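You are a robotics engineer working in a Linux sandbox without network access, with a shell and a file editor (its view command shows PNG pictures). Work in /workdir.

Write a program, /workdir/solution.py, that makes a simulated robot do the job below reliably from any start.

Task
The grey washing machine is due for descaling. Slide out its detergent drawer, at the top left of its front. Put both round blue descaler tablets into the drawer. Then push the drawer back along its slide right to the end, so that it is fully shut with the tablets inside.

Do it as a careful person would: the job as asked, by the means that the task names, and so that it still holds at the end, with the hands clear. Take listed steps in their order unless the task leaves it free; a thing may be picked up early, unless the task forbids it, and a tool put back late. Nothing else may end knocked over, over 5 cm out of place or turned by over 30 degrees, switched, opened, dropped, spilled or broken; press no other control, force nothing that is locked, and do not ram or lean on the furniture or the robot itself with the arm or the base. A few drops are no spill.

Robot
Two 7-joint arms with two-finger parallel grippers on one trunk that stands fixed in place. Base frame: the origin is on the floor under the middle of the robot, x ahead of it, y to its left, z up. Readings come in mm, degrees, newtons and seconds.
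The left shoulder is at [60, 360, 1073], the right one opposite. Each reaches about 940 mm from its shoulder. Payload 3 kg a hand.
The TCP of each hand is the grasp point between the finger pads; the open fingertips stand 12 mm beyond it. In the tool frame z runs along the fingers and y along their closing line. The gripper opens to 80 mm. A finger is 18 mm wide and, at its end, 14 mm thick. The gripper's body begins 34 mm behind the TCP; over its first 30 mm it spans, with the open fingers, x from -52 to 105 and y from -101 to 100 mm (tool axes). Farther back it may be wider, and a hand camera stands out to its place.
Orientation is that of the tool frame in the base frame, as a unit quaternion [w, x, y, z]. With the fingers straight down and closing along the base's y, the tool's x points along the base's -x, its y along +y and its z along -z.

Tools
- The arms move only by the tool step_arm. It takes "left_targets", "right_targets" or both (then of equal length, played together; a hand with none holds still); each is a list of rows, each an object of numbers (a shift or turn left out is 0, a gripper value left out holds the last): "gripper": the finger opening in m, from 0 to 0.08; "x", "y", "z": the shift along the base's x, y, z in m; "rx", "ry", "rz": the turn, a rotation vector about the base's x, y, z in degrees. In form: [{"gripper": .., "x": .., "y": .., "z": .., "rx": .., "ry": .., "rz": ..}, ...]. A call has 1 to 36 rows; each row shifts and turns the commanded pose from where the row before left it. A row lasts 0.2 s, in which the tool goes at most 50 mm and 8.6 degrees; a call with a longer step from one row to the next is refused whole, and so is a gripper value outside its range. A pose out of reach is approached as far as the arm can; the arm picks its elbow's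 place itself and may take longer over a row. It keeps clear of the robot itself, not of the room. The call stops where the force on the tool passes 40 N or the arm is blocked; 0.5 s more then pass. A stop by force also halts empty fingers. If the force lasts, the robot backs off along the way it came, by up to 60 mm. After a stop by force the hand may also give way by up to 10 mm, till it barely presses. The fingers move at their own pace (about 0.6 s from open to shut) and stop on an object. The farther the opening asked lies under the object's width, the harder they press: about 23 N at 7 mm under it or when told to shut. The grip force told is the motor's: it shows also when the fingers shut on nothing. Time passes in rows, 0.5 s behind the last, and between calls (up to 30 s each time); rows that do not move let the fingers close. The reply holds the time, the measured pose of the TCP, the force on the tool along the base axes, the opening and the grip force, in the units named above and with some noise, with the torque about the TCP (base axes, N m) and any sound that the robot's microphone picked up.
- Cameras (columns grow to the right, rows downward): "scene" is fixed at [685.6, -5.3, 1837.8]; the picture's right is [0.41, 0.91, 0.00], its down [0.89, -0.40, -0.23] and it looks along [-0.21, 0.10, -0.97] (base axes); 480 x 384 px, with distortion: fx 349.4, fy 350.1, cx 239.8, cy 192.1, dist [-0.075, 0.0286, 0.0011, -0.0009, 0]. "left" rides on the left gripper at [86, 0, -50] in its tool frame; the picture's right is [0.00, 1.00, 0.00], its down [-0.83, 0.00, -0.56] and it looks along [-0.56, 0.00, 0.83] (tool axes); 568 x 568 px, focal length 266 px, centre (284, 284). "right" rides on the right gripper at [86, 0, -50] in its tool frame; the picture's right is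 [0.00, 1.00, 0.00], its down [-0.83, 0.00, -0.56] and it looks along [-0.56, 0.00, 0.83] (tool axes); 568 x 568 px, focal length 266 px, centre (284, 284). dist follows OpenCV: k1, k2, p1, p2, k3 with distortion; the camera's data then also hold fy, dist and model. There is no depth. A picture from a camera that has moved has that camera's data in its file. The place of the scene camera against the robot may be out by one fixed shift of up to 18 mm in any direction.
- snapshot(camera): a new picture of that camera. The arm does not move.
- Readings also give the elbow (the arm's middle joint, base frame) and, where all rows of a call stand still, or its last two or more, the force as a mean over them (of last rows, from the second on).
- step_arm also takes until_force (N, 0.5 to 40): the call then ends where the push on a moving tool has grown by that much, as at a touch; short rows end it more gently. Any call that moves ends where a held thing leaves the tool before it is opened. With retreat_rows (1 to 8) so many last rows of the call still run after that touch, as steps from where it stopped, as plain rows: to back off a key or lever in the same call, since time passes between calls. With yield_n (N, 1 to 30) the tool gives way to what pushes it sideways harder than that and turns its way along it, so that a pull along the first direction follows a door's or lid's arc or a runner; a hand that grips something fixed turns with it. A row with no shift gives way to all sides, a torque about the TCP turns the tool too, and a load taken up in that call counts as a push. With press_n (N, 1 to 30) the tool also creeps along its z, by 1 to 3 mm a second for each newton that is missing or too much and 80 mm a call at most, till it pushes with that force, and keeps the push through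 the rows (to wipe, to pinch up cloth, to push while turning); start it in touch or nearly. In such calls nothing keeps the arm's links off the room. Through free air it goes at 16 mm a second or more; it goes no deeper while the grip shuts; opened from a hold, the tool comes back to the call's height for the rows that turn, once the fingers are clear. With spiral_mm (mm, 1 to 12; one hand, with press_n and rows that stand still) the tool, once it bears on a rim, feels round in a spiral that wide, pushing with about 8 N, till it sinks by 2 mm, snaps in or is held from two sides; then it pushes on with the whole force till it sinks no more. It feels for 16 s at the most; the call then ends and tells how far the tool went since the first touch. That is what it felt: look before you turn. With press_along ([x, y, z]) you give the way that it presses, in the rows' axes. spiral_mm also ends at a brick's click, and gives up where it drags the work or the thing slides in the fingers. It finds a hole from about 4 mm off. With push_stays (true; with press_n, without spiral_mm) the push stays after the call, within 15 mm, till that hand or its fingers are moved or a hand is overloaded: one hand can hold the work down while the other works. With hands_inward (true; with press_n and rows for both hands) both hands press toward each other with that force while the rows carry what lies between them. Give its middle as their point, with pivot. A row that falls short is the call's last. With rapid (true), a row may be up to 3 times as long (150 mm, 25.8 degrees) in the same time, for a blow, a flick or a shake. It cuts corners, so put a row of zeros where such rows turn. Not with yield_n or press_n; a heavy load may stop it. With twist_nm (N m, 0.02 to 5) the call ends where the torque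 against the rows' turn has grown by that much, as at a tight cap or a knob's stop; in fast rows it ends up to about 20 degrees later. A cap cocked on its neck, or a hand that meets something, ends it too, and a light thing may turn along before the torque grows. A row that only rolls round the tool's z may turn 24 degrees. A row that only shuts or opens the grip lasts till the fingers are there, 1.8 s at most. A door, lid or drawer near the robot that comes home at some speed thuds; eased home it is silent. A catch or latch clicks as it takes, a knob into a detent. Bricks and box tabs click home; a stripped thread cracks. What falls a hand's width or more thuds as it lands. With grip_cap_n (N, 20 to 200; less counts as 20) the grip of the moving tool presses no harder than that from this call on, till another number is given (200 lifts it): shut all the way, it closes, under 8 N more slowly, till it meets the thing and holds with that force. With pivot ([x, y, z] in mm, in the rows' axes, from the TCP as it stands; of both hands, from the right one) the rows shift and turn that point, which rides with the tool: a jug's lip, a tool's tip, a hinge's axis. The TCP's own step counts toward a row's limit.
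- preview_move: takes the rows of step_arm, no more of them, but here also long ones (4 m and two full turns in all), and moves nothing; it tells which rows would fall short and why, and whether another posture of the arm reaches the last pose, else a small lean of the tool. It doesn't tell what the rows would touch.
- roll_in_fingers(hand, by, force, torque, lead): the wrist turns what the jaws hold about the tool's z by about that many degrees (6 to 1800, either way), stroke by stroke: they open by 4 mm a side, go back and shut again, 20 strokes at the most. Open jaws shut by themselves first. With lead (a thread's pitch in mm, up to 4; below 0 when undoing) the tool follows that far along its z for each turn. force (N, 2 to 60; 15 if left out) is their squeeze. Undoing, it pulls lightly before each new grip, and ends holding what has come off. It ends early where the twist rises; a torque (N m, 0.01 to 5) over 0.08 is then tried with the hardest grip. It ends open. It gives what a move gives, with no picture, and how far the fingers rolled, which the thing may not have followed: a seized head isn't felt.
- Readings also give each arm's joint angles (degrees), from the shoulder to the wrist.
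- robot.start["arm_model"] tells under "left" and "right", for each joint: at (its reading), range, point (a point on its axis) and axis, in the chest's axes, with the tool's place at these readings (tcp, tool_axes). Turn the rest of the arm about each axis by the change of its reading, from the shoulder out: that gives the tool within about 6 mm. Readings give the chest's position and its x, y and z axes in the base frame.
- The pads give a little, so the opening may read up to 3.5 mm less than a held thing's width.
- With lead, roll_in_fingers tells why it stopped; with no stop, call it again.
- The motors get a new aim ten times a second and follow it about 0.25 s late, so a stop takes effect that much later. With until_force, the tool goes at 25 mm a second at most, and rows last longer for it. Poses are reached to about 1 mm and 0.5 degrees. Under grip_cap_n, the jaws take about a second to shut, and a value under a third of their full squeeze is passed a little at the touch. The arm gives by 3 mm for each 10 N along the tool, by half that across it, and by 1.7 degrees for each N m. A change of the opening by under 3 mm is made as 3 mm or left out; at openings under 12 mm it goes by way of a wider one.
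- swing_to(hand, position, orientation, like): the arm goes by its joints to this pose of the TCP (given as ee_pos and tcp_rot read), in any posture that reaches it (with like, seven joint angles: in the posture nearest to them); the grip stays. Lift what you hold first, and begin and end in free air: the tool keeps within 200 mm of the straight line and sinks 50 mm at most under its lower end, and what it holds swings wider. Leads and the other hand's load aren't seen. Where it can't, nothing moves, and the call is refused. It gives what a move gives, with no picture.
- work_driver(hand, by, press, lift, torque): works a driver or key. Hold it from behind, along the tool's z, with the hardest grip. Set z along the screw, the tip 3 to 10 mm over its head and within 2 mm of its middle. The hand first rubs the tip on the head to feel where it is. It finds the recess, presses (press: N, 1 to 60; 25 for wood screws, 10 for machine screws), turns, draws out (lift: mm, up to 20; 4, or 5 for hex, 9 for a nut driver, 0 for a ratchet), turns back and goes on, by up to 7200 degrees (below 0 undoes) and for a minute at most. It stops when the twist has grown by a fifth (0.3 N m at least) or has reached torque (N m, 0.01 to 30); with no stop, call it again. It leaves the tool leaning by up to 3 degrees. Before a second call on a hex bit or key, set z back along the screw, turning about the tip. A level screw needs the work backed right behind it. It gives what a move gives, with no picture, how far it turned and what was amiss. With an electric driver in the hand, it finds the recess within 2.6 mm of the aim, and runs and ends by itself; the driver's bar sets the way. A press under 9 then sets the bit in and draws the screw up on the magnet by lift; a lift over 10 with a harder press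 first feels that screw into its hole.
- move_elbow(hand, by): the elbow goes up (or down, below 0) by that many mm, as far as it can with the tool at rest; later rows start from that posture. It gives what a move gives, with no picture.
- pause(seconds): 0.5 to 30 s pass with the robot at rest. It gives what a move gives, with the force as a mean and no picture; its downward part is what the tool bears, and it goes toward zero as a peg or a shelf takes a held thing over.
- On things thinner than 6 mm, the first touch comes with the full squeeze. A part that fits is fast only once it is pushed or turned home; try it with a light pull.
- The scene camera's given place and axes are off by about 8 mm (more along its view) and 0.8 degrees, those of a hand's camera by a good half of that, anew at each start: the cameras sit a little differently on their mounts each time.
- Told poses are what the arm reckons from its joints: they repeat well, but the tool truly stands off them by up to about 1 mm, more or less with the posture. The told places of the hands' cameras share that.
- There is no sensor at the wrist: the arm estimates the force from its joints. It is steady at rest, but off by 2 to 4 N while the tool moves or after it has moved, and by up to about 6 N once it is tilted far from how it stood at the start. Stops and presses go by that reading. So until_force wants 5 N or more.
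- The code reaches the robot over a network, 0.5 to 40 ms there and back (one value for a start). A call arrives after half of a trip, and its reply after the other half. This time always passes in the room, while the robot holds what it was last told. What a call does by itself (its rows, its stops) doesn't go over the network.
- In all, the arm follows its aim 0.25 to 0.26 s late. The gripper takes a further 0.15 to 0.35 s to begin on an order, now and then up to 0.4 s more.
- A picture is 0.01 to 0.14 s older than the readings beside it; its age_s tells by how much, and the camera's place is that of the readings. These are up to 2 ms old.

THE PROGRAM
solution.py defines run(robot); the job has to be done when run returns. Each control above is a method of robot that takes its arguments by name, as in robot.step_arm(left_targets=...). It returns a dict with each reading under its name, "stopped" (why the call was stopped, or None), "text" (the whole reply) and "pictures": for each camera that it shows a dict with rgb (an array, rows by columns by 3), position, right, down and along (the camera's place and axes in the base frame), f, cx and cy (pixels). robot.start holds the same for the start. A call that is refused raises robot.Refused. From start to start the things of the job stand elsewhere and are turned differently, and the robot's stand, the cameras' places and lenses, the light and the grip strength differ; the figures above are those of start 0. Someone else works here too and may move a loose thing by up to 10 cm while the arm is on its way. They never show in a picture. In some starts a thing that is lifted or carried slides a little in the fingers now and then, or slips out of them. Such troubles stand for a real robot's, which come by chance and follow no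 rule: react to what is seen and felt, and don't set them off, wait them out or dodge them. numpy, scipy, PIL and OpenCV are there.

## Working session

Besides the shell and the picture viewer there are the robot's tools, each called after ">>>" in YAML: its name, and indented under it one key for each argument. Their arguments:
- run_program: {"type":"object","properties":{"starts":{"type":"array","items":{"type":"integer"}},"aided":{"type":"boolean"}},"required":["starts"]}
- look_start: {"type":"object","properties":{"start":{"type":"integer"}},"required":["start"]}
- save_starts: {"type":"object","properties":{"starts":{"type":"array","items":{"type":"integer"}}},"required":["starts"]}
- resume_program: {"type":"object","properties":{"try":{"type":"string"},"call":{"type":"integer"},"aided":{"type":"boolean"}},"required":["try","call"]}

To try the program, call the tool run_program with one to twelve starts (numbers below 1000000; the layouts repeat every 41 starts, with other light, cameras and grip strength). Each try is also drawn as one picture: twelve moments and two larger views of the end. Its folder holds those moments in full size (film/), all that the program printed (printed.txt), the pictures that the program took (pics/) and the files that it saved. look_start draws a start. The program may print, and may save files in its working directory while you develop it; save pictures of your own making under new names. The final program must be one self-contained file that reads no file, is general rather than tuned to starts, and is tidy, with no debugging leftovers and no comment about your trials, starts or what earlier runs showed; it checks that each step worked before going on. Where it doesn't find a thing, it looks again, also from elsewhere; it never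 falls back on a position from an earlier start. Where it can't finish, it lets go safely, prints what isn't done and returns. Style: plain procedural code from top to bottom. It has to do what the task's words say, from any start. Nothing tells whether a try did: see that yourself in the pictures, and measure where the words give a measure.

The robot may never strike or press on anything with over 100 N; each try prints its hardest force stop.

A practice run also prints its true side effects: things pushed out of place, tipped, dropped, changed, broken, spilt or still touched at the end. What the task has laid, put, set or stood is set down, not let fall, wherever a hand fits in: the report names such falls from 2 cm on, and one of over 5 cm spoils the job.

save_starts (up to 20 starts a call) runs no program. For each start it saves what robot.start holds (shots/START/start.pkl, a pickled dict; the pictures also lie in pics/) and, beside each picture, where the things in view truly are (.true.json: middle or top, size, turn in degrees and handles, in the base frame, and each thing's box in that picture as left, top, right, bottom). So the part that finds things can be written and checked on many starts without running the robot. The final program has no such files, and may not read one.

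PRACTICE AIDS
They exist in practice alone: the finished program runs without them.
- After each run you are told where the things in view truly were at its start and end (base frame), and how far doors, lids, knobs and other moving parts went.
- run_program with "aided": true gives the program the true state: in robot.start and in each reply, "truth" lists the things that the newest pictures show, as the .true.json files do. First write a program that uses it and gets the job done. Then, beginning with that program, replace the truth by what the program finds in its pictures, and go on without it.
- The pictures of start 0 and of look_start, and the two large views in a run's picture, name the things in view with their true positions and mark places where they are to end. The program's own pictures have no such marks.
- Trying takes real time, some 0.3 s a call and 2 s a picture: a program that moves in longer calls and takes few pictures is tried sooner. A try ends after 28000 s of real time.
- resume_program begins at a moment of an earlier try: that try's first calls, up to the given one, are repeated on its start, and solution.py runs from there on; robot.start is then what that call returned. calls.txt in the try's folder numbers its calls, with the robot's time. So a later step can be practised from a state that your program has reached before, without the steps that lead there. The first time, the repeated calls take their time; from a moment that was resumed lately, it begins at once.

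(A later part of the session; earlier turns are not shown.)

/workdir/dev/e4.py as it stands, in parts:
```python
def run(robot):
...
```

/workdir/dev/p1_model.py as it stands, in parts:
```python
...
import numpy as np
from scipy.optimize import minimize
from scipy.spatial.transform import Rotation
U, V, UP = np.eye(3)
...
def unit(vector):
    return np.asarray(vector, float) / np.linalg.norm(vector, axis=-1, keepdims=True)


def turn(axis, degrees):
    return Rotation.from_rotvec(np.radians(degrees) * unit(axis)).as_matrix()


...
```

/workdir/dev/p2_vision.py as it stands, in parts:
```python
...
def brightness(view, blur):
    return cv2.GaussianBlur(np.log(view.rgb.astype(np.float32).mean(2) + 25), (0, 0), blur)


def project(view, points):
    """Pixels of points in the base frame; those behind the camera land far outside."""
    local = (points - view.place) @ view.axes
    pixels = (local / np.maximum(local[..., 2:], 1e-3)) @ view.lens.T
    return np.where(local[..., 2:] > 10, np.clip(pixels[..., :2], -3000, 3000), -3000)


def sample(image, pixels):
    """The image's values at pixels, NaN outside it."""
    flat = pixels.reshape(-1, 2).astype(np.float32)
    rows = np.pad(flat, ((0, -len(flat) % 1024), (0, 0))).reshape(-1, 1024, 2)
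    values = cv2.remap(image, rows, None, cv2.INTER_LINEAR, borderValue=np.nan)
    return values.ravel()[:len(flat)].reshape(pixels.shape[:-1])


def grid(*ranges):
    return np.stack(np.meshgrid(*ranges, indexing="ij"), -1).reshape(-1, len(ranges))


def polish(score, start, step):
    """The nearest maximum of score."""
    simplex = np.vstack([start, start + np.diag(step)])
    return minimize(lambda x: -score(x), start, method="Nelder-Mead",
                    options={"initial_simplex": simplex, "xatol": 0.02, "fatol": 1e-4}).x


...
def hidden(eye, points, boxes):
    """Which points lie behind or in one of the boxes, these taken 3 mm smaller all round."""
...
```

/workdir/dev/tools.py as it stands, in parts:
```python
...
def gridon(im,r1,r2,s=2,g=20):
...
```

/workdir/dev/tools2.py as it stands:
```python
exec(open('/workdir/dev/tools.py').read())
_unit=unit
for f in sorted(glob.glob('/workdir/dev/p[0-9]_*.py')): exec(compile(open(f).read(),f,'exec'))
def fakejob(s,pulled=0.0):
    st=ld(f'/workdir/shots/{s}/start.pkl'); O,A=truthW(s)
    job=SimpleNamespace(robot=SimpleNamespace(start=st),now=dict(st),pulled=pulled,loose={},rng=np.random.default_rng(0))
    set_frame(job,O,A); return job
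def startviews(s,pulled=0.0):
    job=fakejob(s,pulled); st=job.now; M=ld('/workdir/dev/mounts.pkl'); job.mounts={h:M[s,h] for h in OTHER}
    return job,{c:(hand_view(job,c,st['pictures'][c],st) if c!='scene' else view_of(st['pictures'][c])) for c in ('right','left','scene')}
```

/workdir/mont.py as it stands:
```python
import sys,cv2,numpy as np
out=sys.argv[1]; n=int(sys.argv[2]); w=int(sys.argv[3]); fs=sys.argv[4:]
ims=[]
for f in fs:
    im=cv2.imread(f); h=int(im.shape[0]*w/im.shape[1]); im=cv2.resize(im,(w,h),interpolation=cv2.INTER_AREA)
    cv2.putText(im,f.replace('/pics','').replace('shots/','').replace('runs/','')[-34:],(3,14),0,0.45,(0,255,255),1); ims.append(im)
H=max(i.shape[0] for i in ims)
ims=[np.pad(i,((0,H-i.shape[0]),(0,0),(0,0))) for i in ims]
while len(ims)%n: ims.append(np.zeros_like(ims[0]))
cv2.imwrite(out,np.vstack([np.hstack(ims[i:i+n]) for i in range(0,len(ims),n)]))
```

```bash
cd /workdir; cat > dev/p3_machine.py <<'E'
# Borders between dark and bright: where they run, and the way to their brighter side.
BORDERS = [
    ((157, 157, -540, 140, 960, 960), U), ((158, 158, -490, 90, 919, 919), U),
    ((165, 290, -547, -547, 960, 960), V),
    ((226, 226, -320, 110, 978, 978), -U), ((251, 251, -327, -327, 985, 1220), U),
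    ((226, 226, -326, -326, 985, 1220), -V), ((226, 226, 118, 118, 985, 1220), V),
    ((255, 330, -327, -327, 976, 976), V),
    ((70, 150, -499, -499, 860, 860), V), ((36, 36, -490, 90, 855, 855), UP),
    ((68, 68, -490, 80, 861, 861), U), ((63, 63, -490, 80, 861, 861), -U),
    ((70, 150, -484, -484, 861, 861), V), ((70, 150, -488, -488, 861, 861), -V),
    ((35, 35, -87, -87, 735, 850), V), ((35, 35, -91, -91, 735, 850), -V),
    ((35, 35, -435, -280, 832, 832), UP), ((35, 35, -440, -440, 765, 828), -V),
    ((35, 35, -275, -275, 790, 828), V),
]
DRAWER_BORDERS = [
    ((35, 35, -65, 65, 785, 785), UP), ((35, 35, -60, 60, 761, 761), -UP),
    ((35, 35, -69, -69, 763, 782), -V), ((35, 35, 70, 70, 763, 782), V),
]


def room_angle(views):
    """The angle, up to quarter turns, along which most level edges in the pictures run."""
    votes = np.zeros(180)
    for view in views:
        image = brightness(view, 1.5)
        across, down = cv2.Sobel(image, -1, 1, 0), cv2.Sobel(image, -1, 0, 1)
        rows, columns = np.nonzero((np.hypot(across, down) > 0.15) & (view.free > 0))
        a, b = across[rows, columns], down[rows, columns]
        normals = np.column_stack([a, b, -a * columns - b * rows]) @ view.lens @ view.axes.T
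        angles = np.degrees(np.arctan2(normals[:, 1], normals[:, 0]))
        votes += np.bincount(np.round(2 * angles).astype(int) % 180, minlength=180)
    return gaussian_filter1d(votes, 2, mode="wrap").argmax() / 2


def border_match(job, views, width, spacing):
    """A function that tells how well the borders fit, for rows of origins and one yaw."""
    borders = BORDERS + DRAWER_BORDERS * (job.pulled == 0)
    pairs = []
    for box, way in borders:
        first, last = np.reshape(box, (3, 2)).T
        count = max(2, int(np.linalg.norm(last - first) / spacing))
        pairs += [(point + width * way, point - width * way) for point in np.linspace(first, last, count)]
    images = [np.where(view.free > 0, brightness(view, 1.2), np.nan) for view in views]

    def match(origins, yaw):
        points = (np.reshape(origins, (-1, 1, 1, 3)) + pairs @ turn(UP, yaw).T).astype(np.float32)
        total = 0
        for view, image in zip(views, images):
            values = sample(image, project(view, points))
            total += np.nansum(np.tanh(4 * (values[..., 0] - values[..., 1])), 1)
        return total / len(pairs)

    return match


E
sed -i 's/^from scipy.optimize import minimize/from scipy.ndimage import gaussian_filter1d\nfrom scipy.optimize import minimize/' dev/p1_model.py
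cat > dev/t13.py <<'E'
exec(open('dev/tools2.py').read())
np.set_printoptions(precision=2)
for s in range(41):
    job,V3=startviews(s); vs=list(V3.values()); t0=time.time()
    ty=np.degrees(np.arctan2(job.axes[1,0],job.axes[0,0]))
    a=room_angle(vs); w=lambda x:round((x-ty+45)%90-45,1)
    m=border_match(job,vs,10,50); res=[]
    G=grid(np.arange(-300,1200,12.),np.arange(-1000,1000,12.),[0])
    for yaw in (a-90,a):
        sc=np.concatenate([m(G[i:i+2000],yaw) for i in range(0,len(G),2000)])
        res.append(np.c_[G[:,:2],np.full(len(G),yaw),sc])
    res=np.vstack(res); b=res[res[:,3].argmax()]
    far=(np.linalg.norm(res[:,:2]-job.origin[:2],axis=1)>60)|(np.abs(res[:,2]-ty)>10)
    f=res[far][res[far,3].argmax()]
    print(s,round(ty,1),w(a),w(room_angle(vs[:2])),job.axes[:2,:2].T@(b[:2]-job.origin[:2]),round(b[3],2),'second',round(f[3],2),(job.axes[:2,:2].T@(f[:2]-job.origin[:2])).round(),round(f[2]-ty),round(time.time()-t0,1))
E
time python dev/t13.py
```

```text
0 -0.0 -0.5 -0.5 [-8.  0.] 0.72 second 0.51 [-8. 60.] 0 2.6
1 -45.0 0.0 0.0 [-17.68  -6.36] 0.61 second 0.45 [-9. 70.] 0 2.5
2 -0.0 0.0 0.0 [-8.  0.] 0.85 second 0.65 [ -8. -60.] 0 2.6
3 -45.0 0.0 0.0 [-0.71  9.19] 0.63 second 0.56 [  -1. -110.] 0 2.6
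4 -45.0 -0.5 0.0 [-2.12  9.19] 0.81 second 0.69 [ -2. -76.] 0 2.8
5 -45.0 0.0 0.0 [-0.71 -6.36] 0.75 second 0.65 [ -1. -91.] 0 2.8
6 -45.0 0.0 0.0 [-19.09  -7.78] 0.54 second 0.44 [-19. -93.] 0 3.0
7 -45.0 0.5 0.5 [-1.41  8.49] 0.66 second 0.5 [-1. 76.] 0 3.1
8 -45.0 -0.5 0.0 [7.78 4.95] 0.76 second 0.58 [  8. -80.] 0 2.6
9 -45.0 0.5 0.5 [-2.12 10.61] 0.73 second 0.64 [-2. 78.] 0 2.5
10 -45.0 0.0 0.0 [-1.41 -4.24] 0.79 second 0.63 [-1. 64.] 0 2.5
11 -45.0 0.0 0.0 [-9.9   7.07] 0.84 second 0.63 [-10. -61.] 0 2.5
12 -45.0 0.5 0.5 [-2.12 -6.36] 0.45 second 0.42 [-11. 155.] 0 2.5
13 -45.0 0.0 0.0 [-2.12 -7.78] 0.8 second 0.7 [-2. 60.] 0 2.5
14 -45.0 0.0 0.0 [-0.71 -4.95] 0.73 second 0.64 [ -1. -90.] 0 2.4
15 -45.0 0.0 0.5 [-9.19  0.71] 0.75 second 0.66 [ -9. -84.] 0 2.6
16 -45.0 0.0 -0.5 [-1.41 12.73] 0.93 second 0.79 [-10.  72.] 0 2.6
17 -45.0 0.0 0.0 [-0.71  9.19] 0.75 second 0.7 [-1. 60.] 0 2.7
18 -45.0 0.5 0.5 [-9.9  0. ] 0.93 second 0.75 [-10. -85.] 0 2.5
19 -45.0 0.0 0.5 [-9.9  53.74] 0.97 second 0.89 [-10.  71.] 0 2.4
20 -45.0 0.5 0.0 [ 0.   -2.83] 0.9 second 0.75 [-0. 65.] 0 2.4
21 -45.0 0.0 0.5 [-1.41 -1.41] 0.51 second 0.49 [-1. 66.] 0 2.5
22 -45.0 0.0 0.0 [-0.71 -6.36] 0.66 second 0.55 [ -1. -91.] 0 2.6
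23 -45.0 0.0 0.5 [-9.9   4.24] 0.61 second 0.44 [ -10. -115.] 0 2.4
24 -45.0 0.0 0.5 [7.07 4.24] 0.64 second 0.49 [  7. -81.] 0 2.4
25 -45.0 0.0 0.0 [-9.19  2.12] 0.78 second 0.64 [-9. 70.] 0 2.4
26 -45.0 0.0 0.0 [-9.19  2.12] 0.71 second 0.55 [-9. 70.] 0 2.2
27 -45.0 -0.5 -0.5 [-1.41 -1.41] 0.94 second 0.66 [-1. 66.] 0 2.1
28 -45.0 0.0 0.5 [7.78 0.71] 0.79 second 0.62 [ 8. 69.] 0 2.2
29 -45.0 0.0 0.0 [-7.07  0.  ] 0.71 second 0.5 [-16.  59.] 0 2.3
30 -45.0 -0.5 -0.5 [6.36 0.71] 0.75 second 0.71 [ 6. 69.] 0 2.2
31 -45.0 0.0 0.0 [-2.12 -2.12] 1.01 second 0.92 [-2. 66.] 0 2.2
32 -0.0 0.0 0.0 [-6. -2.] 0.98 second 0.77 [ -6. -62.] 0 2.2
33 -45.0 0.0 0.0 [-0.71 -3.54] 0.7 second 0.66 [-1. 81.] 0 2.3
34 -45.0 0.0 0.5 [7.07 1.41] 0.53 second 0.35 [ 7. 69.] 0 2.3
35 -45.0 0.5 0.0 [-8.49  5.66] 0.77 second 0.63 [-8. 74.] 0 2.3
36 -45.0 0.0 0.0 [ -1.41 -42.43] 0.78 second 0.74 [-1. 76.] 0 2.4
37 -45.0 0.0 0.0 [6.36 0.71] 0.64 second 0.51 [-2. 94.] 0 2.3
38 -45.0 0.5 0.5 [-10.61  68.59] 0.94 second 0.94 [-11.  69.] 0 2.3
39 -45.0 0.0 0.5 [-9.9   4.24] 0.53 second 0.42 [-10. 106.] 0 2.3
40 -45.0 0.0 0.0 [-2.12  9.19] 0.87 second 0.75 [-2. 77.] 0 2.3
real	1m41.742s
user	1m42.432s
sys	0m7.825s
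```

```bash
cd /workdir; cat > dev/t11b.py <<'E'
exec(open('dev/tools2.py').read())
planes={'counter':(2,838,(-100,700),(-1300,300),('right','scene')),'front':(0,35,(-1300,300),(100,900),('left',))}
acc={}
for s in range(41):
    job,V3=startviews(s)
    for n,(ax,val,r1,r2,cs) in planes.items():
        o=[i for i in range(3) if i!=ax]; a=np.arange(*r1,1.); b=np.arange(*r2,1.)
        X=np.zeros((len(b),len(a),3),np.float32); X[...,ax]=val; X[...,o[0]]=a[None]; X[...,o[1]]=b[:,None]
        for c in cs:
            v=V3[c]; eye=job.axes.T@(v.place-job.origin)
            px=project(v,X@job.axes.T+job.origin).astype(np.float32)
            im=cv2.remap(v.rgb,px,None,cv2.INTER_LINEAR).astype(np.float32); w=cv2.remap(v.free,px,None,cv2.INTER_NEAREST).astype(np.float32)
            A=acc.setdefault(n,[0,0]); A[0]=A[0]+im*w[...,None]; A[1]=A[1]+w
ims=[]
for n,(ax,val,r1,r2,cs) in planes.items():
    im=np.clip(acc[n][0]/(acc[n][1][...,None]+1e-9),0,255).astype(np.uint8)[...,::-1].copy()
    if ax==2: im=im.transpose(1,0,2).copy(); r1,r2=r2,r1
    ims.append(gridon(im,r1,r2,1,100))
cv2.imwrite('v/a.png',np.vstack(ims))
E
python dev/t11b.py; python mont.py v/b.png 3 560 shots/38/pics/000_{scene,left,right}.png shots/12/pics/000_{scene,left,right}.png
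```

```text
(no output)
```

View /workdir/v/a.png

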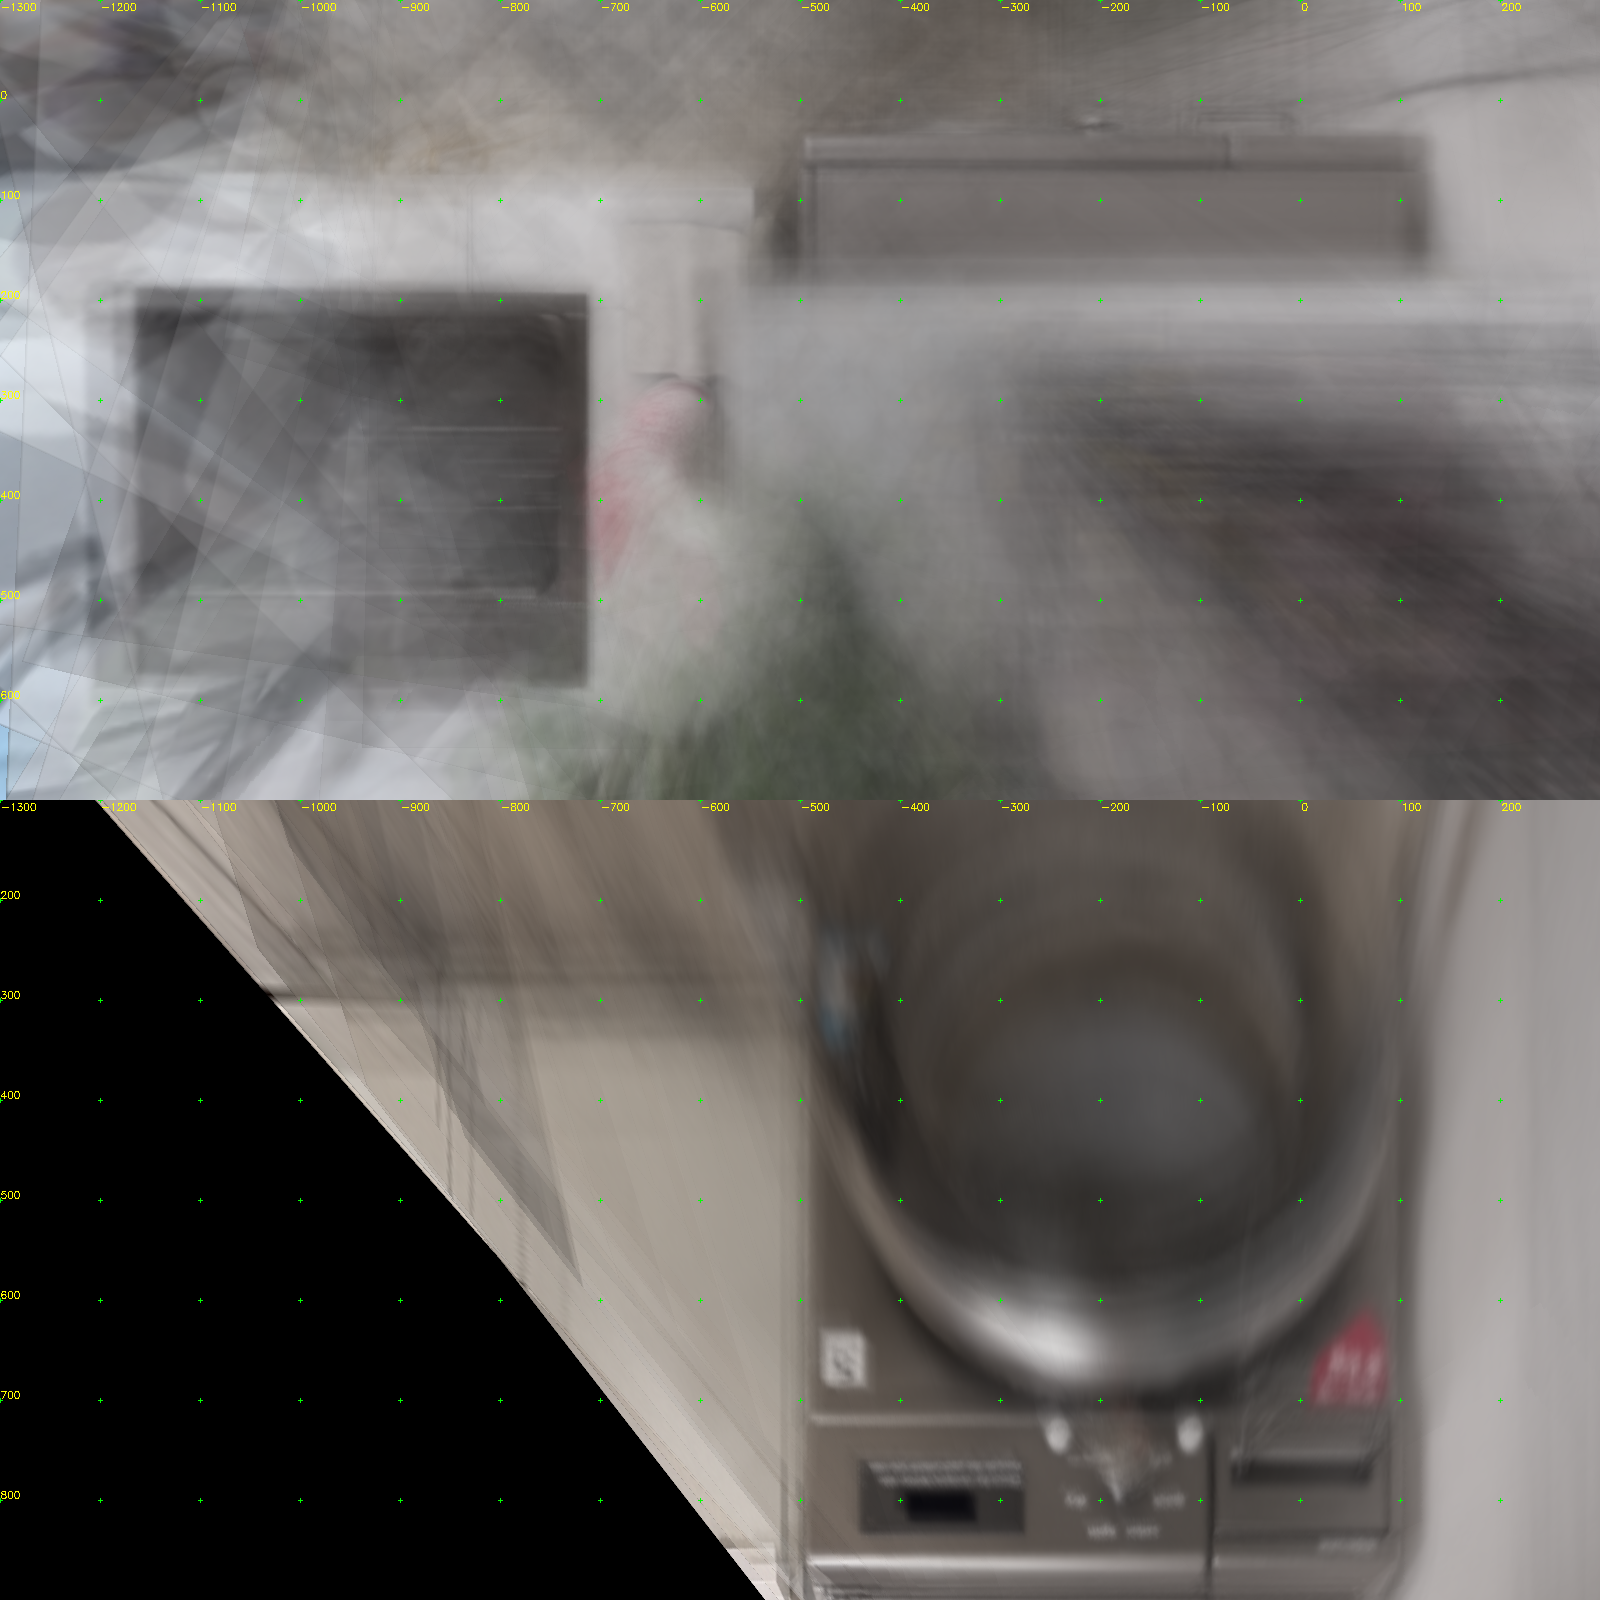

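View /workdir/v/b.png

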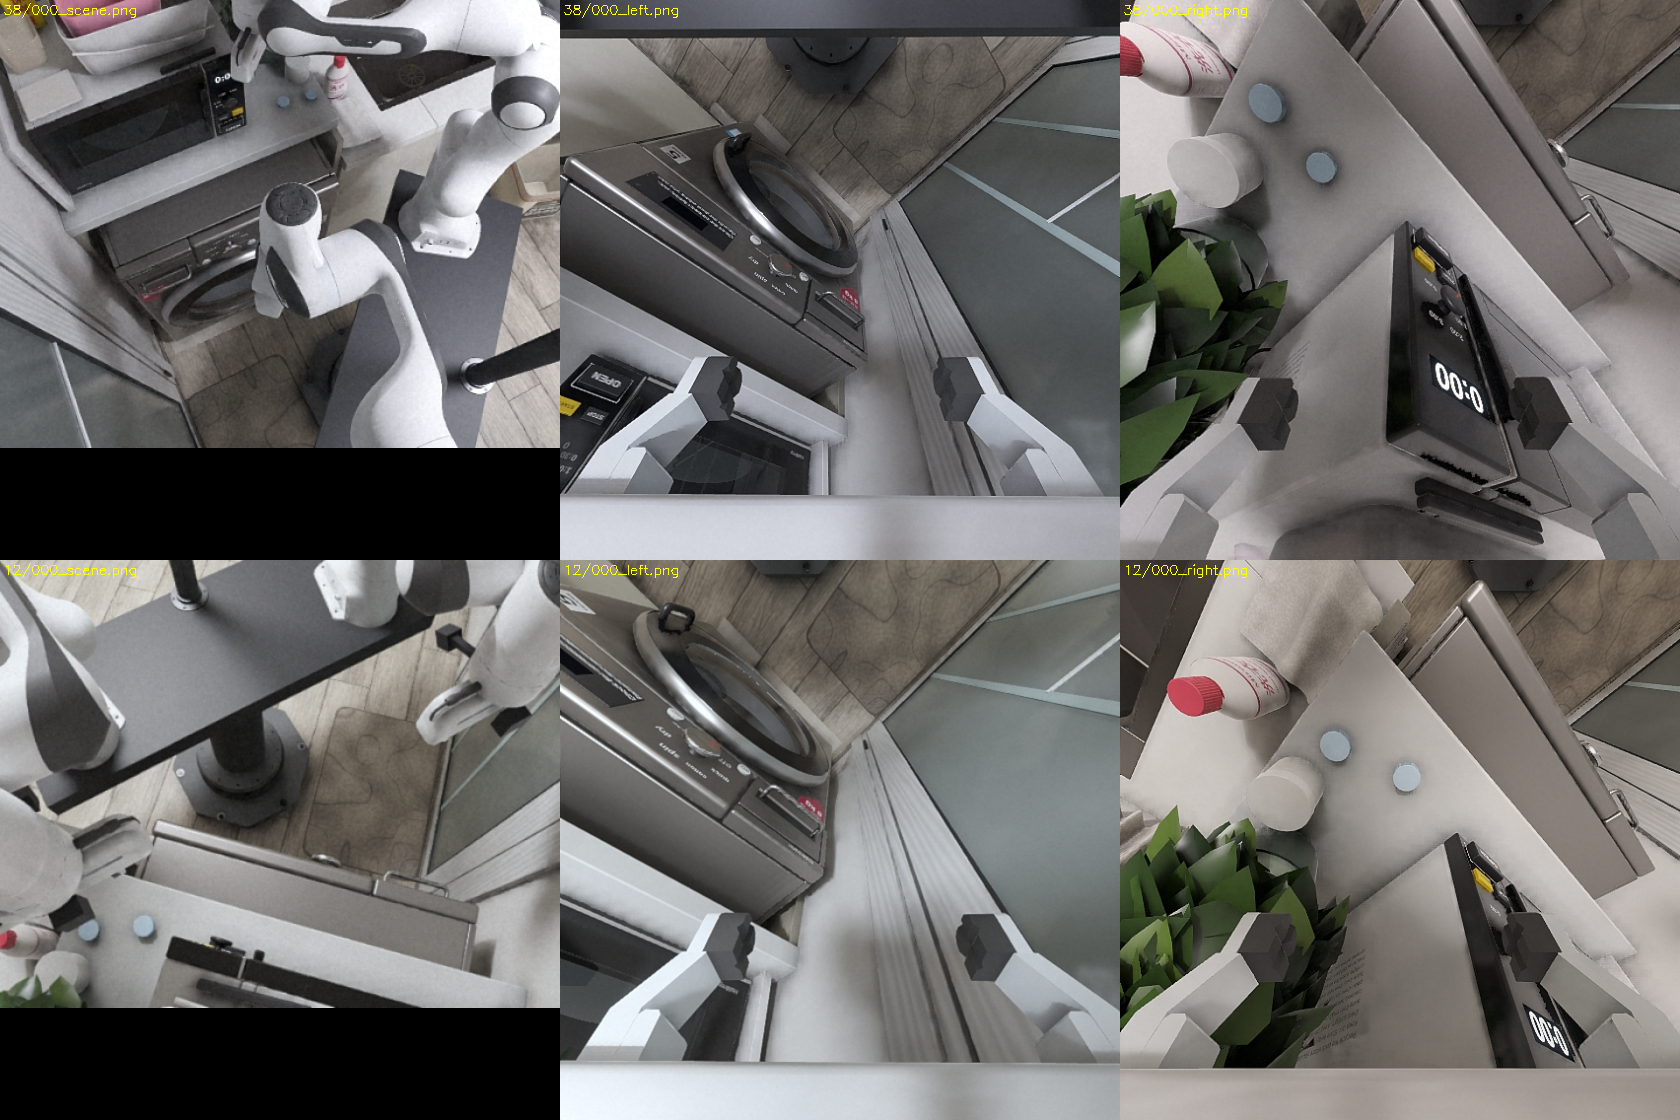

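```bash
cd /workdir; cat > dev/p3_machine.py <<'E'
# Borders between dark and bright: where they run, and the way to their brighter side.
BORDERS = [
    ((157, 157, -540, -200, 960, 960), U), ((157, 157, -200, 140, 960, 960), U),
    ((158, 158, -490, -200, 919, 919), U), ((158, 158, -200, 90, 919, 919), U),
    ((165, 290, -547, -547, 960, 960), V),
    ((226, 226, -320, 110, 978, 978), -U), ((251, 251, -327, -327, 985, 1220), U),
    ((226, 226, -326, -326, 985, 1220), -V), ((226, 226, 116, 116, 985, 1220), V),
    ((228, 250, -326, -326, 976, 976), -V),
    ((192, 192, -1100, -720, 838, 838), -U), ((195, 380, -712, -712, 838, 838), V),
    ((70, 150, -499, -499, 860, 860), V), ((40, 100, 98, 98, 860, 860), V),
    ((36, 36, -499, -499, 600, 850), -V), ((36, 36, 97, 97, 600, 850), V),
    ((36, 36, -490, 90, 855, 855), UP),
    ((68, 68, -490, -200, 861, 861), U), ((63, 63, -490, -200, 861, 861), -U),
    ((68, 68, -200, 80, 861, 861), U), ((63, 63, -200, 80, 861, 861), -U),
    ((70, 150, -484, -484, 861, 861), V), ((70, 150, -488, -488, 861, 861), -V),
    ((35, 35, -87, -87, 735, 850), V), ((35, 35, -91, -91, 735, 850), -V),
    ((35, 35, -435, -280, 832, 832), UP), ((35, 35, -440, -440, 765, 828), -V),
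    ((35, 35, -275, -275, 790, 828), V),
    ((35, 35, -478, -478, 636, 682), V), ((35, 35, -437, -437, 636, 682), -V),
]
DRAWER_BORDERS = [
    ((35, 35, -65, 65, 785, 785), UP), ((35, 35, -60, 60, 761, 761), -UP),
    ((35, 35, -69, -69, 763, 782), -V), ((35, 35, 70, 70, 763, 782), V),
]


def room_angle(views):
    """The angle, up to quarter turns, along which most level edges in the pictures run."""
    votes = np.zeros(180)
    for view in views:
        image = brightness(view, 1.5)
        across, down = cv2.Sobel(image, -1, 1, 0), cv2.Sobel(image, -1, 0, 1)
        rows, columns = np.nonzero((np.hypot(across, down) > 0.15) & (view.free > 0))
        a, b = across[rows, columns], down[rows, columns]
        normals = np.column_stack([a, b, -a * columns - b * rows]) @ view.lens @ view.axes.T
        angles = np.degrees(np.arctan2(normals[:, 1], normals[:, 0]))
        votes += np.bincount(np.round(2 * angles).astype(int) % 180, minlength=180)
    return gaussian_filter1d(votes, 2, mode="wrap").argmax() / 2


def border_match(job, views, width, count):
    """A function that tells how well the borders fit, for rows of origins and one yaw."""
    pairs = np.array([(point + width * way, point - width * way)
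                      for box, way in BORDERS + DRAWER_BORDERS * (job.pulled == 0)
                      for point in np.linspace(*np.reshape(box, (3, 2)).T, count)])
    images = [np.where(view.free > 0, brightness(view, 1.2), np.nan) for view in views]

    def match(origins, yaw):
        points = np.reshape(origins, (-1, 1, 1, 3)) + pairs @ turn(UP, yaw).T
        total = 0
        for view, image in zip(views, images):
            values = sample(image, project(view, points))
            total += np.nansum(np.tanh(4 * (values[..., 0] - values[..., 1])), 1)
        return total / len(pairs)

    return match


E
cat > dev/t13.py <<'E'
exec(open('dev/tools2.py').read())
np.set_printoptions(precision=1)
E=[]
for s in range(41):
    job,V3=startviews(s); vs=list(V3.values()); t0=time.time()
    ty=np.degrees(np.arctan2(job.axes[1,0],job.axes[0,0]))
    a=room_angle(vs); w=lambda x:round((x-ty+45)%90-45,1)
    m=border_match(job,vs,9,3); res=[]
    G=grid(np.arange(-300,1200,12.),np.arange(-1000,1000,12.),[0])
    for yaw in (a-90,a):
        sc=np.concatenate([m(G[i:i+2000],yaw) for i in range(0,len(G),2000)])
        res.append(np.c_[G[:,:2],np.full(len(G),yaw),sc])
    res=np.vstack(res); b=res[res[:,3].argmax()]
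    far=(np.linalg.norm(res[:,:2]-job.origin[:2],axis=1)>40)|(np.abs(res[:,2]-ty)>10)
    f=res[far][res[far,3].argmax()]
    m=border_match(job,vs[:2],2.5,10); G=grid(np.arange(-24,25,2.),np.arange(-24,25,2.),[0])+[*b[:2],0]
    x=G[m(G,b[2]).argmax()]
    x=polish(lambda x:m([x[0],x[1],0],x[2])[0],np.r_[x[:2],b[2]],[2,2,0.3])
    e=job.axes[:2,:2].T@(x[:2]-job.origin[:2]); E.append([*e,x[2]-ty])
    print(s,w(a),job.axes[:2,:2].T@(b[:2]-job.origin[:2]),round(b[3],2),'second',round(f[3],2),'fine',e,round(x[2]-ty,2),m([x[0],x[1],0],x[2])[0].round(2),round(time.time()-t0,1))
print(np.mean(E,0),np.std(E,0).round(2).tolist())
E
time python dev/t13.py
```

```text
0 -0.5 [-8.  0.] 0.58 second 0.34 fine [-6.6 -0.2] 0.21 0.55 2.6
1 0.0 [-9.2  2.1] 0.57 second 0.31 fine [3.6 2. ] -0.43 0.35 2.5
2 0.0 [-8.  0.] 0.75 second 0.48 fine [-5.4  1.9] 0.18 0.78 2.6
3 0.0 [-0.7  9.2] 0.52 second 0.37 fine [ 1.2 -0.4] 0.01 0.5 2.4
4 -0.5 [-2.1  9.2] 0.67 second 0.47 fine [ 1.  -0.5] -0.2 0.54 2.5
5 0.0 [-0.7 10.6] 0.53 second 0.47 fine [1.2 0.7] 0.08 0.55 2.5
6 0.0 [-19.1  -7.8] 0.59 second 0.35 fine [ 0.1 -2.7] -0.09 0.55 2.4
7 0.5 [-1.4  8.5] 0.58 second 0.34 fine [-0.3 -0.5] 0.08 0.56 2.4
8 -0.5 [7.8 4.9] 0.68 second 0.39 fine [ 2.3 -1.2] -0.2 0.8 2.4
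9 0.5 [-2.1 10.6] 0.66 second 0.35 fine [-1.5  1.9] 0.14 0.57 2.3
10 0.0 [-1.4 -4.2] 0.7 second 0.41 fine [-7.  -5.2] 0.62 0.4 2.3
11 0.0 [-9.9  7.1] 0.71 second 0.33 fine [-4.6  0.9] 0.26 0.81 2.3
12 0.5 [-2.1 -6.4] 0.42 second 0.32 fine [-1.8 -1.4] 0.13 0.58 2.3
13 0.0 [-2.1 -7.8] 0.62 second 0.41 fine [-0.7 -2.2] 0.05 0.5 2.4
14 0.0 [-0.7 -4.9] 0.65 second 0.4 fine [-0.   1.3] 0.08 0.66 2.6
15 0.0 [-9.2  0.7] 0.67 second 0.32 fine [-2.1 -2.3] -0.09 0.71 2.3
16 0.0 [-1.4 -4.2] 0.76 second 0.48 fine [ 1.4 -1.7] -0.44 0.69 2.4
17 0.0 [-0.7 43.1] 0.5 second 0.5 fine [ 2.9 35.3] -0.24 0.37 2.3
18 0.5 [-9.9  0. ] 0.68 second 0.4 fine [-2.5 -2.4] 0.27 0.46 2.3
19 0.0 [-1.4 -5.7] 0.63 second 0.52 fine [-3.  -1.3] 0.04 0.58 2.2
20 0.5 [ 0.  -2.8] 0.77 second 0.46 fine [-0.2 -0.5] -0.14 0.75 2.3
21 0.0 [-1.4 -1.4] 0.71 second 0.28 fine [-5.9 -2.1] 0.38 0.59 2.3
22 0.0 [-0.7 -6.4] 0.6 second 0.34 fine [ 2.9 -1.6] -0.45 0.6 2.3
23 0.0 [-1.4 -4.2] 0.61 second 0.31 fine [-1.8  0.1] 0.32 0.81 2.3
24 0.0 [7.1 4.2] 0.66 second 0.32 fine [1.  1.5] -0.07 0.43 2.3
25 0.0 [-9.2 19.1] 0.44 second 0.32 fine [-0.6  1.6] 0.02 0.51 2.2
26 0.0 [-9.2  2.1] 0.57 second 0.31 fine [ 0.1 -0.7] -0.02 0.46 2.4
27 -0.5 [-1.4 -1.4] 0.82 second 0.5 fine [5.7 0.9] -0.7 0.67 2.5
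28 0.0 [7.8 0.7] 0.64 second 0.37 fine [2.  2.8] -0.01 0.57 2.5
29 0.0 [1.4 8.5] 0.76 second 0.37 fine [5.2 1.2] -0.32 0.7 2.5
30 -0.5 [6.4 0.7] 0.44 second 0.39 fine [ 1.6 -0.8] -0.38 0.47 2.4
31 0.0 [-2.1 -2.1] 0.93 second 0.48 fine [0.3 1.2] -0.15 0.88 2.5
32 0.0 [-6. 10.] 0.77 second 0.5 fine [0.8 0.9] 0.09 0.76 2.3
33 0.0 [-0.7 13.4] 0.67 second 0.42 fine [1.8 0.1] -0.2 0.53 2.3
34 0.0 [-1.4 -7.1] 0.55 second 0.33 fine [ 0.5 -0.9] -0.03 0.66 2.3
35 0.5 [ 0.  -2.8] 0.71 second 0.46 fine [-3.7  0.4] 0.49 0.49 2.2
36 0.0 [-1.4 -8.5] 0.48 second 0.47 fine [ 4.3 -0.9] -0.33 0.47 2.3
37 0.0 [-2.1 -7.8] 0.42 second 0.35 fine [ 0.3 -0.9] -0.23 0.54 2.3
38 0.5 [-10.6   0.7] 0.67 second 0.5 fine [-2.8 -0.7] 0.09 0.71 2.3
39 0.0 [-9.9  4.2] 0.52 second 0.27 fine [-1.3  1.4] 0.17 0.66 2.3
40 0.0 [-2.1 -7.8] 0.79 second 0.46 fine [-0.3 -1.1] -0.1 0.77 2.3
[-0.3  0.6 -0. ] [2.95, 5.7, 0.27]
real	1m37.457s
user	1m37.261s
sys	0m8.603s
```

```bash
cd /workdir; cat > dev/t14.py <<'E'
exec(open('dev/tools2.py').read())
np.set_printoptions(precision=1)
D=[]
for s in range(41):
    job,V3=startviews(s)
    for c,v in V3.items():
        if c=='scene': continue
        im=brightness(v,1.2); im[v.free==0]=np.nan
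        D.append((c,job.origin,job.axes,SimpleNamespace(place=v.place,axes=v.axes,lens=v.lens),im))
for b0,d in BORDERS+DRAWER_BORDERS:
    b=np.array(b0,float).reshape(3,2); P=np.linspace(b[:,0],b[:,1],10); al=unit(b[:,1]-b[:,0]); e2=np.abs(np.cross(al,d))
    offs=grid(np.arange(-6,6.1,1),np.arange(-8,8.1,1)); sh=offs[:,:1]*np.abs(d)+offs[:,1:]*e2
    tot={}
    for c,O,A,v,im in D:
        X=P[None]+sh[:,None]; f=lambda Y:sample(im,project(v,Y@A.T+O))
        r=np.tanh(4*(f(X+2.5*d)-f(X-2.5*d)))
        r[:,hidden(A.T@(v.place-O),P,[FURNITURE[n] for n in SOLID])]=np.nan
        t=tot.setdefault(c,[0,0]); t[0]=t[0]+np.nansum(r,1); t[1]=t[1]+np.isfinite(r).sum(1)
    sc=(tot['right'][0]+tot['left'][0]); i=sc.argmax(); i0=len(offs)//2
    line=sc.reshape(13,17)[:,8]; 
    print(f'{str(b0):38s}{d} shift {sh[i]} 1d {line.argmax()-6}',' '.join(f"{c} {tot[c][0][i]/max(1,tot[c][1][i]):.2f}/{tot[c][0][i0]/max(1,tot[c][1][i0]):.2f} ({tot[c][1][i]/10:.0f})" for c in tot))
E
time python dev/t14.py
```

```text
(157, 157, -540, -200, 960, 960)      [1. 0. 0.] shift [-1. -0. -4.] 1d -2 right 0.34/0.29 (40) left 0.13/-0.02 (13)
(157, 157, -200, 140, 960, 960)       [1. 0. 0.] shift [-2. -0. -3.] 1d -2 right 0.39/0.33 (25) left 0.10/0.02 (33)
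(158, 158, -490, -200, 919, 919)      [1. 0. 0.] shift [ 0.  0. -1.] 1d 0 right 0.85/0.85 (39) left 0.80/0.78 (19)
(158, 158, -200, 90, 919, 919)        [1. 0. 0.] shift [ 1.  0. -2.] 1d 0 right 0.70/0.71 (28) left 0.80/0.77 (35)
(165, 290, -547, -547, 960, 960)      [0. 1. 0.] shift [-0. -3. -7.] 1d -1 right 0.45/0.41 (38) left 0.53/-0.19 (1)
(226, 226, -320, 110, 978, 978)       [-1. -0. -0.] shift [0. 0. 0.] 1d 0 right 0.65/0.65 (27) left 0.59/0.59 (23)
(251, 251, -327, -327, 985, 1220)     [1. 0. 0.] shift [ 0. -1.  0.] 1d 1 right 0.93/0.90 (32) left -0.25/-0.32 (1)
(226, 226, -326, -326, 985, 1220)     [-0. -1. -0.] shift [ 6. -2.  0.] 1d 0 right 0.11/0.07 (32) left 0.77/0.70 (1)
(226, 226, 116, 116, 985, 1220)       [0. 1. 0.] shift [3. 6. 0.] 1d 4 right 0.18/0.15 (2) left 0.73/0.65 (17)
(228, 250, -326, -326, 976, 976)      [-0. -1. -0.] shift [-0. -2. -2.] 1d -3 right 0.77/0.58 (41) left 0.77/0.79 (4)
(192, 192, -1100, -720, 838, 838)     [-1. -0. -0.] shift [ 4.  0. -6.] 1d 1 right 0.98/0.94 (6) left 0.00/0.00 (0)
(195, 380, -712, -712, 838, 838)      [0. 1. 0.] shift [0. 0. 1.] 1d -1 right 0.84/0.83 (29) left 0.00/0.00 (0)
(70, 150, -499, -499, 860, 860)       [0. 1. 0.] shift [-0. -1. -3.] 1d 0 right 0.59/0.58 (37) left 0.77/0.70 (5)
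(40, 100, 98, 98, 860, 860)           [0. 1. 0.] shift [ 0. -6.  2.] 1d -6 right 0.41/0.41 (34) left -0.02/-0.25 (40)
(36, 36, -499, -499, 600, 850)        [-0. -1. -0.] shift [1. 6. 0.] 1d 6 right 0.06/-0.08 (28) left 0.18/0.15 (21)
(36, 36, 97, 97, 600, 850)            [0. 1. 0.] shift [-8.  6.  0.] 1d -5 right 0.00/0.01 (14) left 0.16/0.03 (40)
(36, 36, -490, 90, 855, 855)          [0. 0. 1.] shift [-3.  0.  3.] 1d -1 right 0.04/0.01 (38) left 0.40/0.42 (33)
(68, 68, -490, -200, 861, 861)        [1. 0. 0.] shift [ 1.  0. -1.] 1d 1 right 0.84/0.76 (40) left 0.66/0.66 (28)
(63, 63, -490, -200, 861, 861)        [-1. -0. -0.] shift [-2. -0. -2.] 1d -2 right 0.84/0.77 (40) left 0.56/0.26 (28)
(68, 68, -200, 80, 861, 861)          [1. 0. 0.] shift [ 2.  0. -1.] 1d 2 right 0.60/0.38 (38) left 0.46/0.42 (39)
(63, 63, -200, 80, 861, 861)          [-1. -0. -0.] shift [-1. -0. -3.] 1d -2 right 0.62/0.59 (38) left 0.49/0.34 (40)
(70, 150, -484, -484, 861, 861)       [0. 1. 0.] shift [ 0.  1. -1.] 1d 1 right 0.67/0.62 (38) left 0.44/0.24 (6)
(70, 150, -488, -488, 861, 861)       [-0. -1. -0.] shift [-0. -1. -1.] 1d -1 right 0.69/0.60 (38) left 0.25/0.27 (6)
(35, 35, -87, -87, 735, 850)          [0. 1. 0.] shift [-1.  3.  0.] 1d 3 right 0.02/-0.02 (21) left 0.48/0.32 (41)
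(35, 35, -91, -91, 735, 850)          [-0. -1. -0.] shift [ 0. -3.  0.] 1d -3 right 0.03/0.04 (21) left 0.56/0.36 (41)
(35, 35, -435, -280, 832, 832)        [0. 0. 1.] shift [-3.  0.  4.] 1d 0 right 0.07/0.03 (26) left 0.53/0.52 (32)
(35, 35, -440, -440, 765, 828)        [-0. -1. -0.] shift [-1.  0.  0.] 1d 0 right 0.18/0.17 (20) left 0.51/0.49 (24)
(35, 35, -275, -275, 790, 828)        [0. 1. 0.] shift [-1.  0.  0.] 1d 0 right 0.06/0.05 (21) left 0.57/0.56 (39)
(35, 35, -478, -478, 636, 682)        [0. 1. 0.] shift [2. 0. 0.] 1d 1 right 0.46/0.41 (14) left 0.40/0.39 (30)
(35, 35, -437, -437, 636, 682)        [-0. -1. -0.] shift [1. 1. 0.] 1d 1 right 0.50/0.47 (14) left 0.54/0.52 (37)
(35, 35, -65, 65, 785, 785)           [0. 0. 1.] shift [-2.  0.  3.] 1d 0 right 0.02/0.02 (17) left 0.33/0.33 (41)
(35, 35, -60, 60, 761, 761)           [-0. -0. -1.] shift [-2.  0.  4.] 1d 0 right 0.00/-0.01 (16) left 0.39/0.40 (41)
(35, 35, -69, -69, 763, 782)          [-0. -1. -0.] shift [ 0. -1.  0.] 1d -1 right -0.00/0.01 (17) left 0.40/0.39 (41)
(35, 35, 70, 70, 763, 782)            [0. 1. 0.] shift [-1.  1.  0.] 1d 1 right 0.03/0.01 (14) left 0.43/0.42 (41)
real	0m2.192s
user	0m2.307s
sys	0m0.139s
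```

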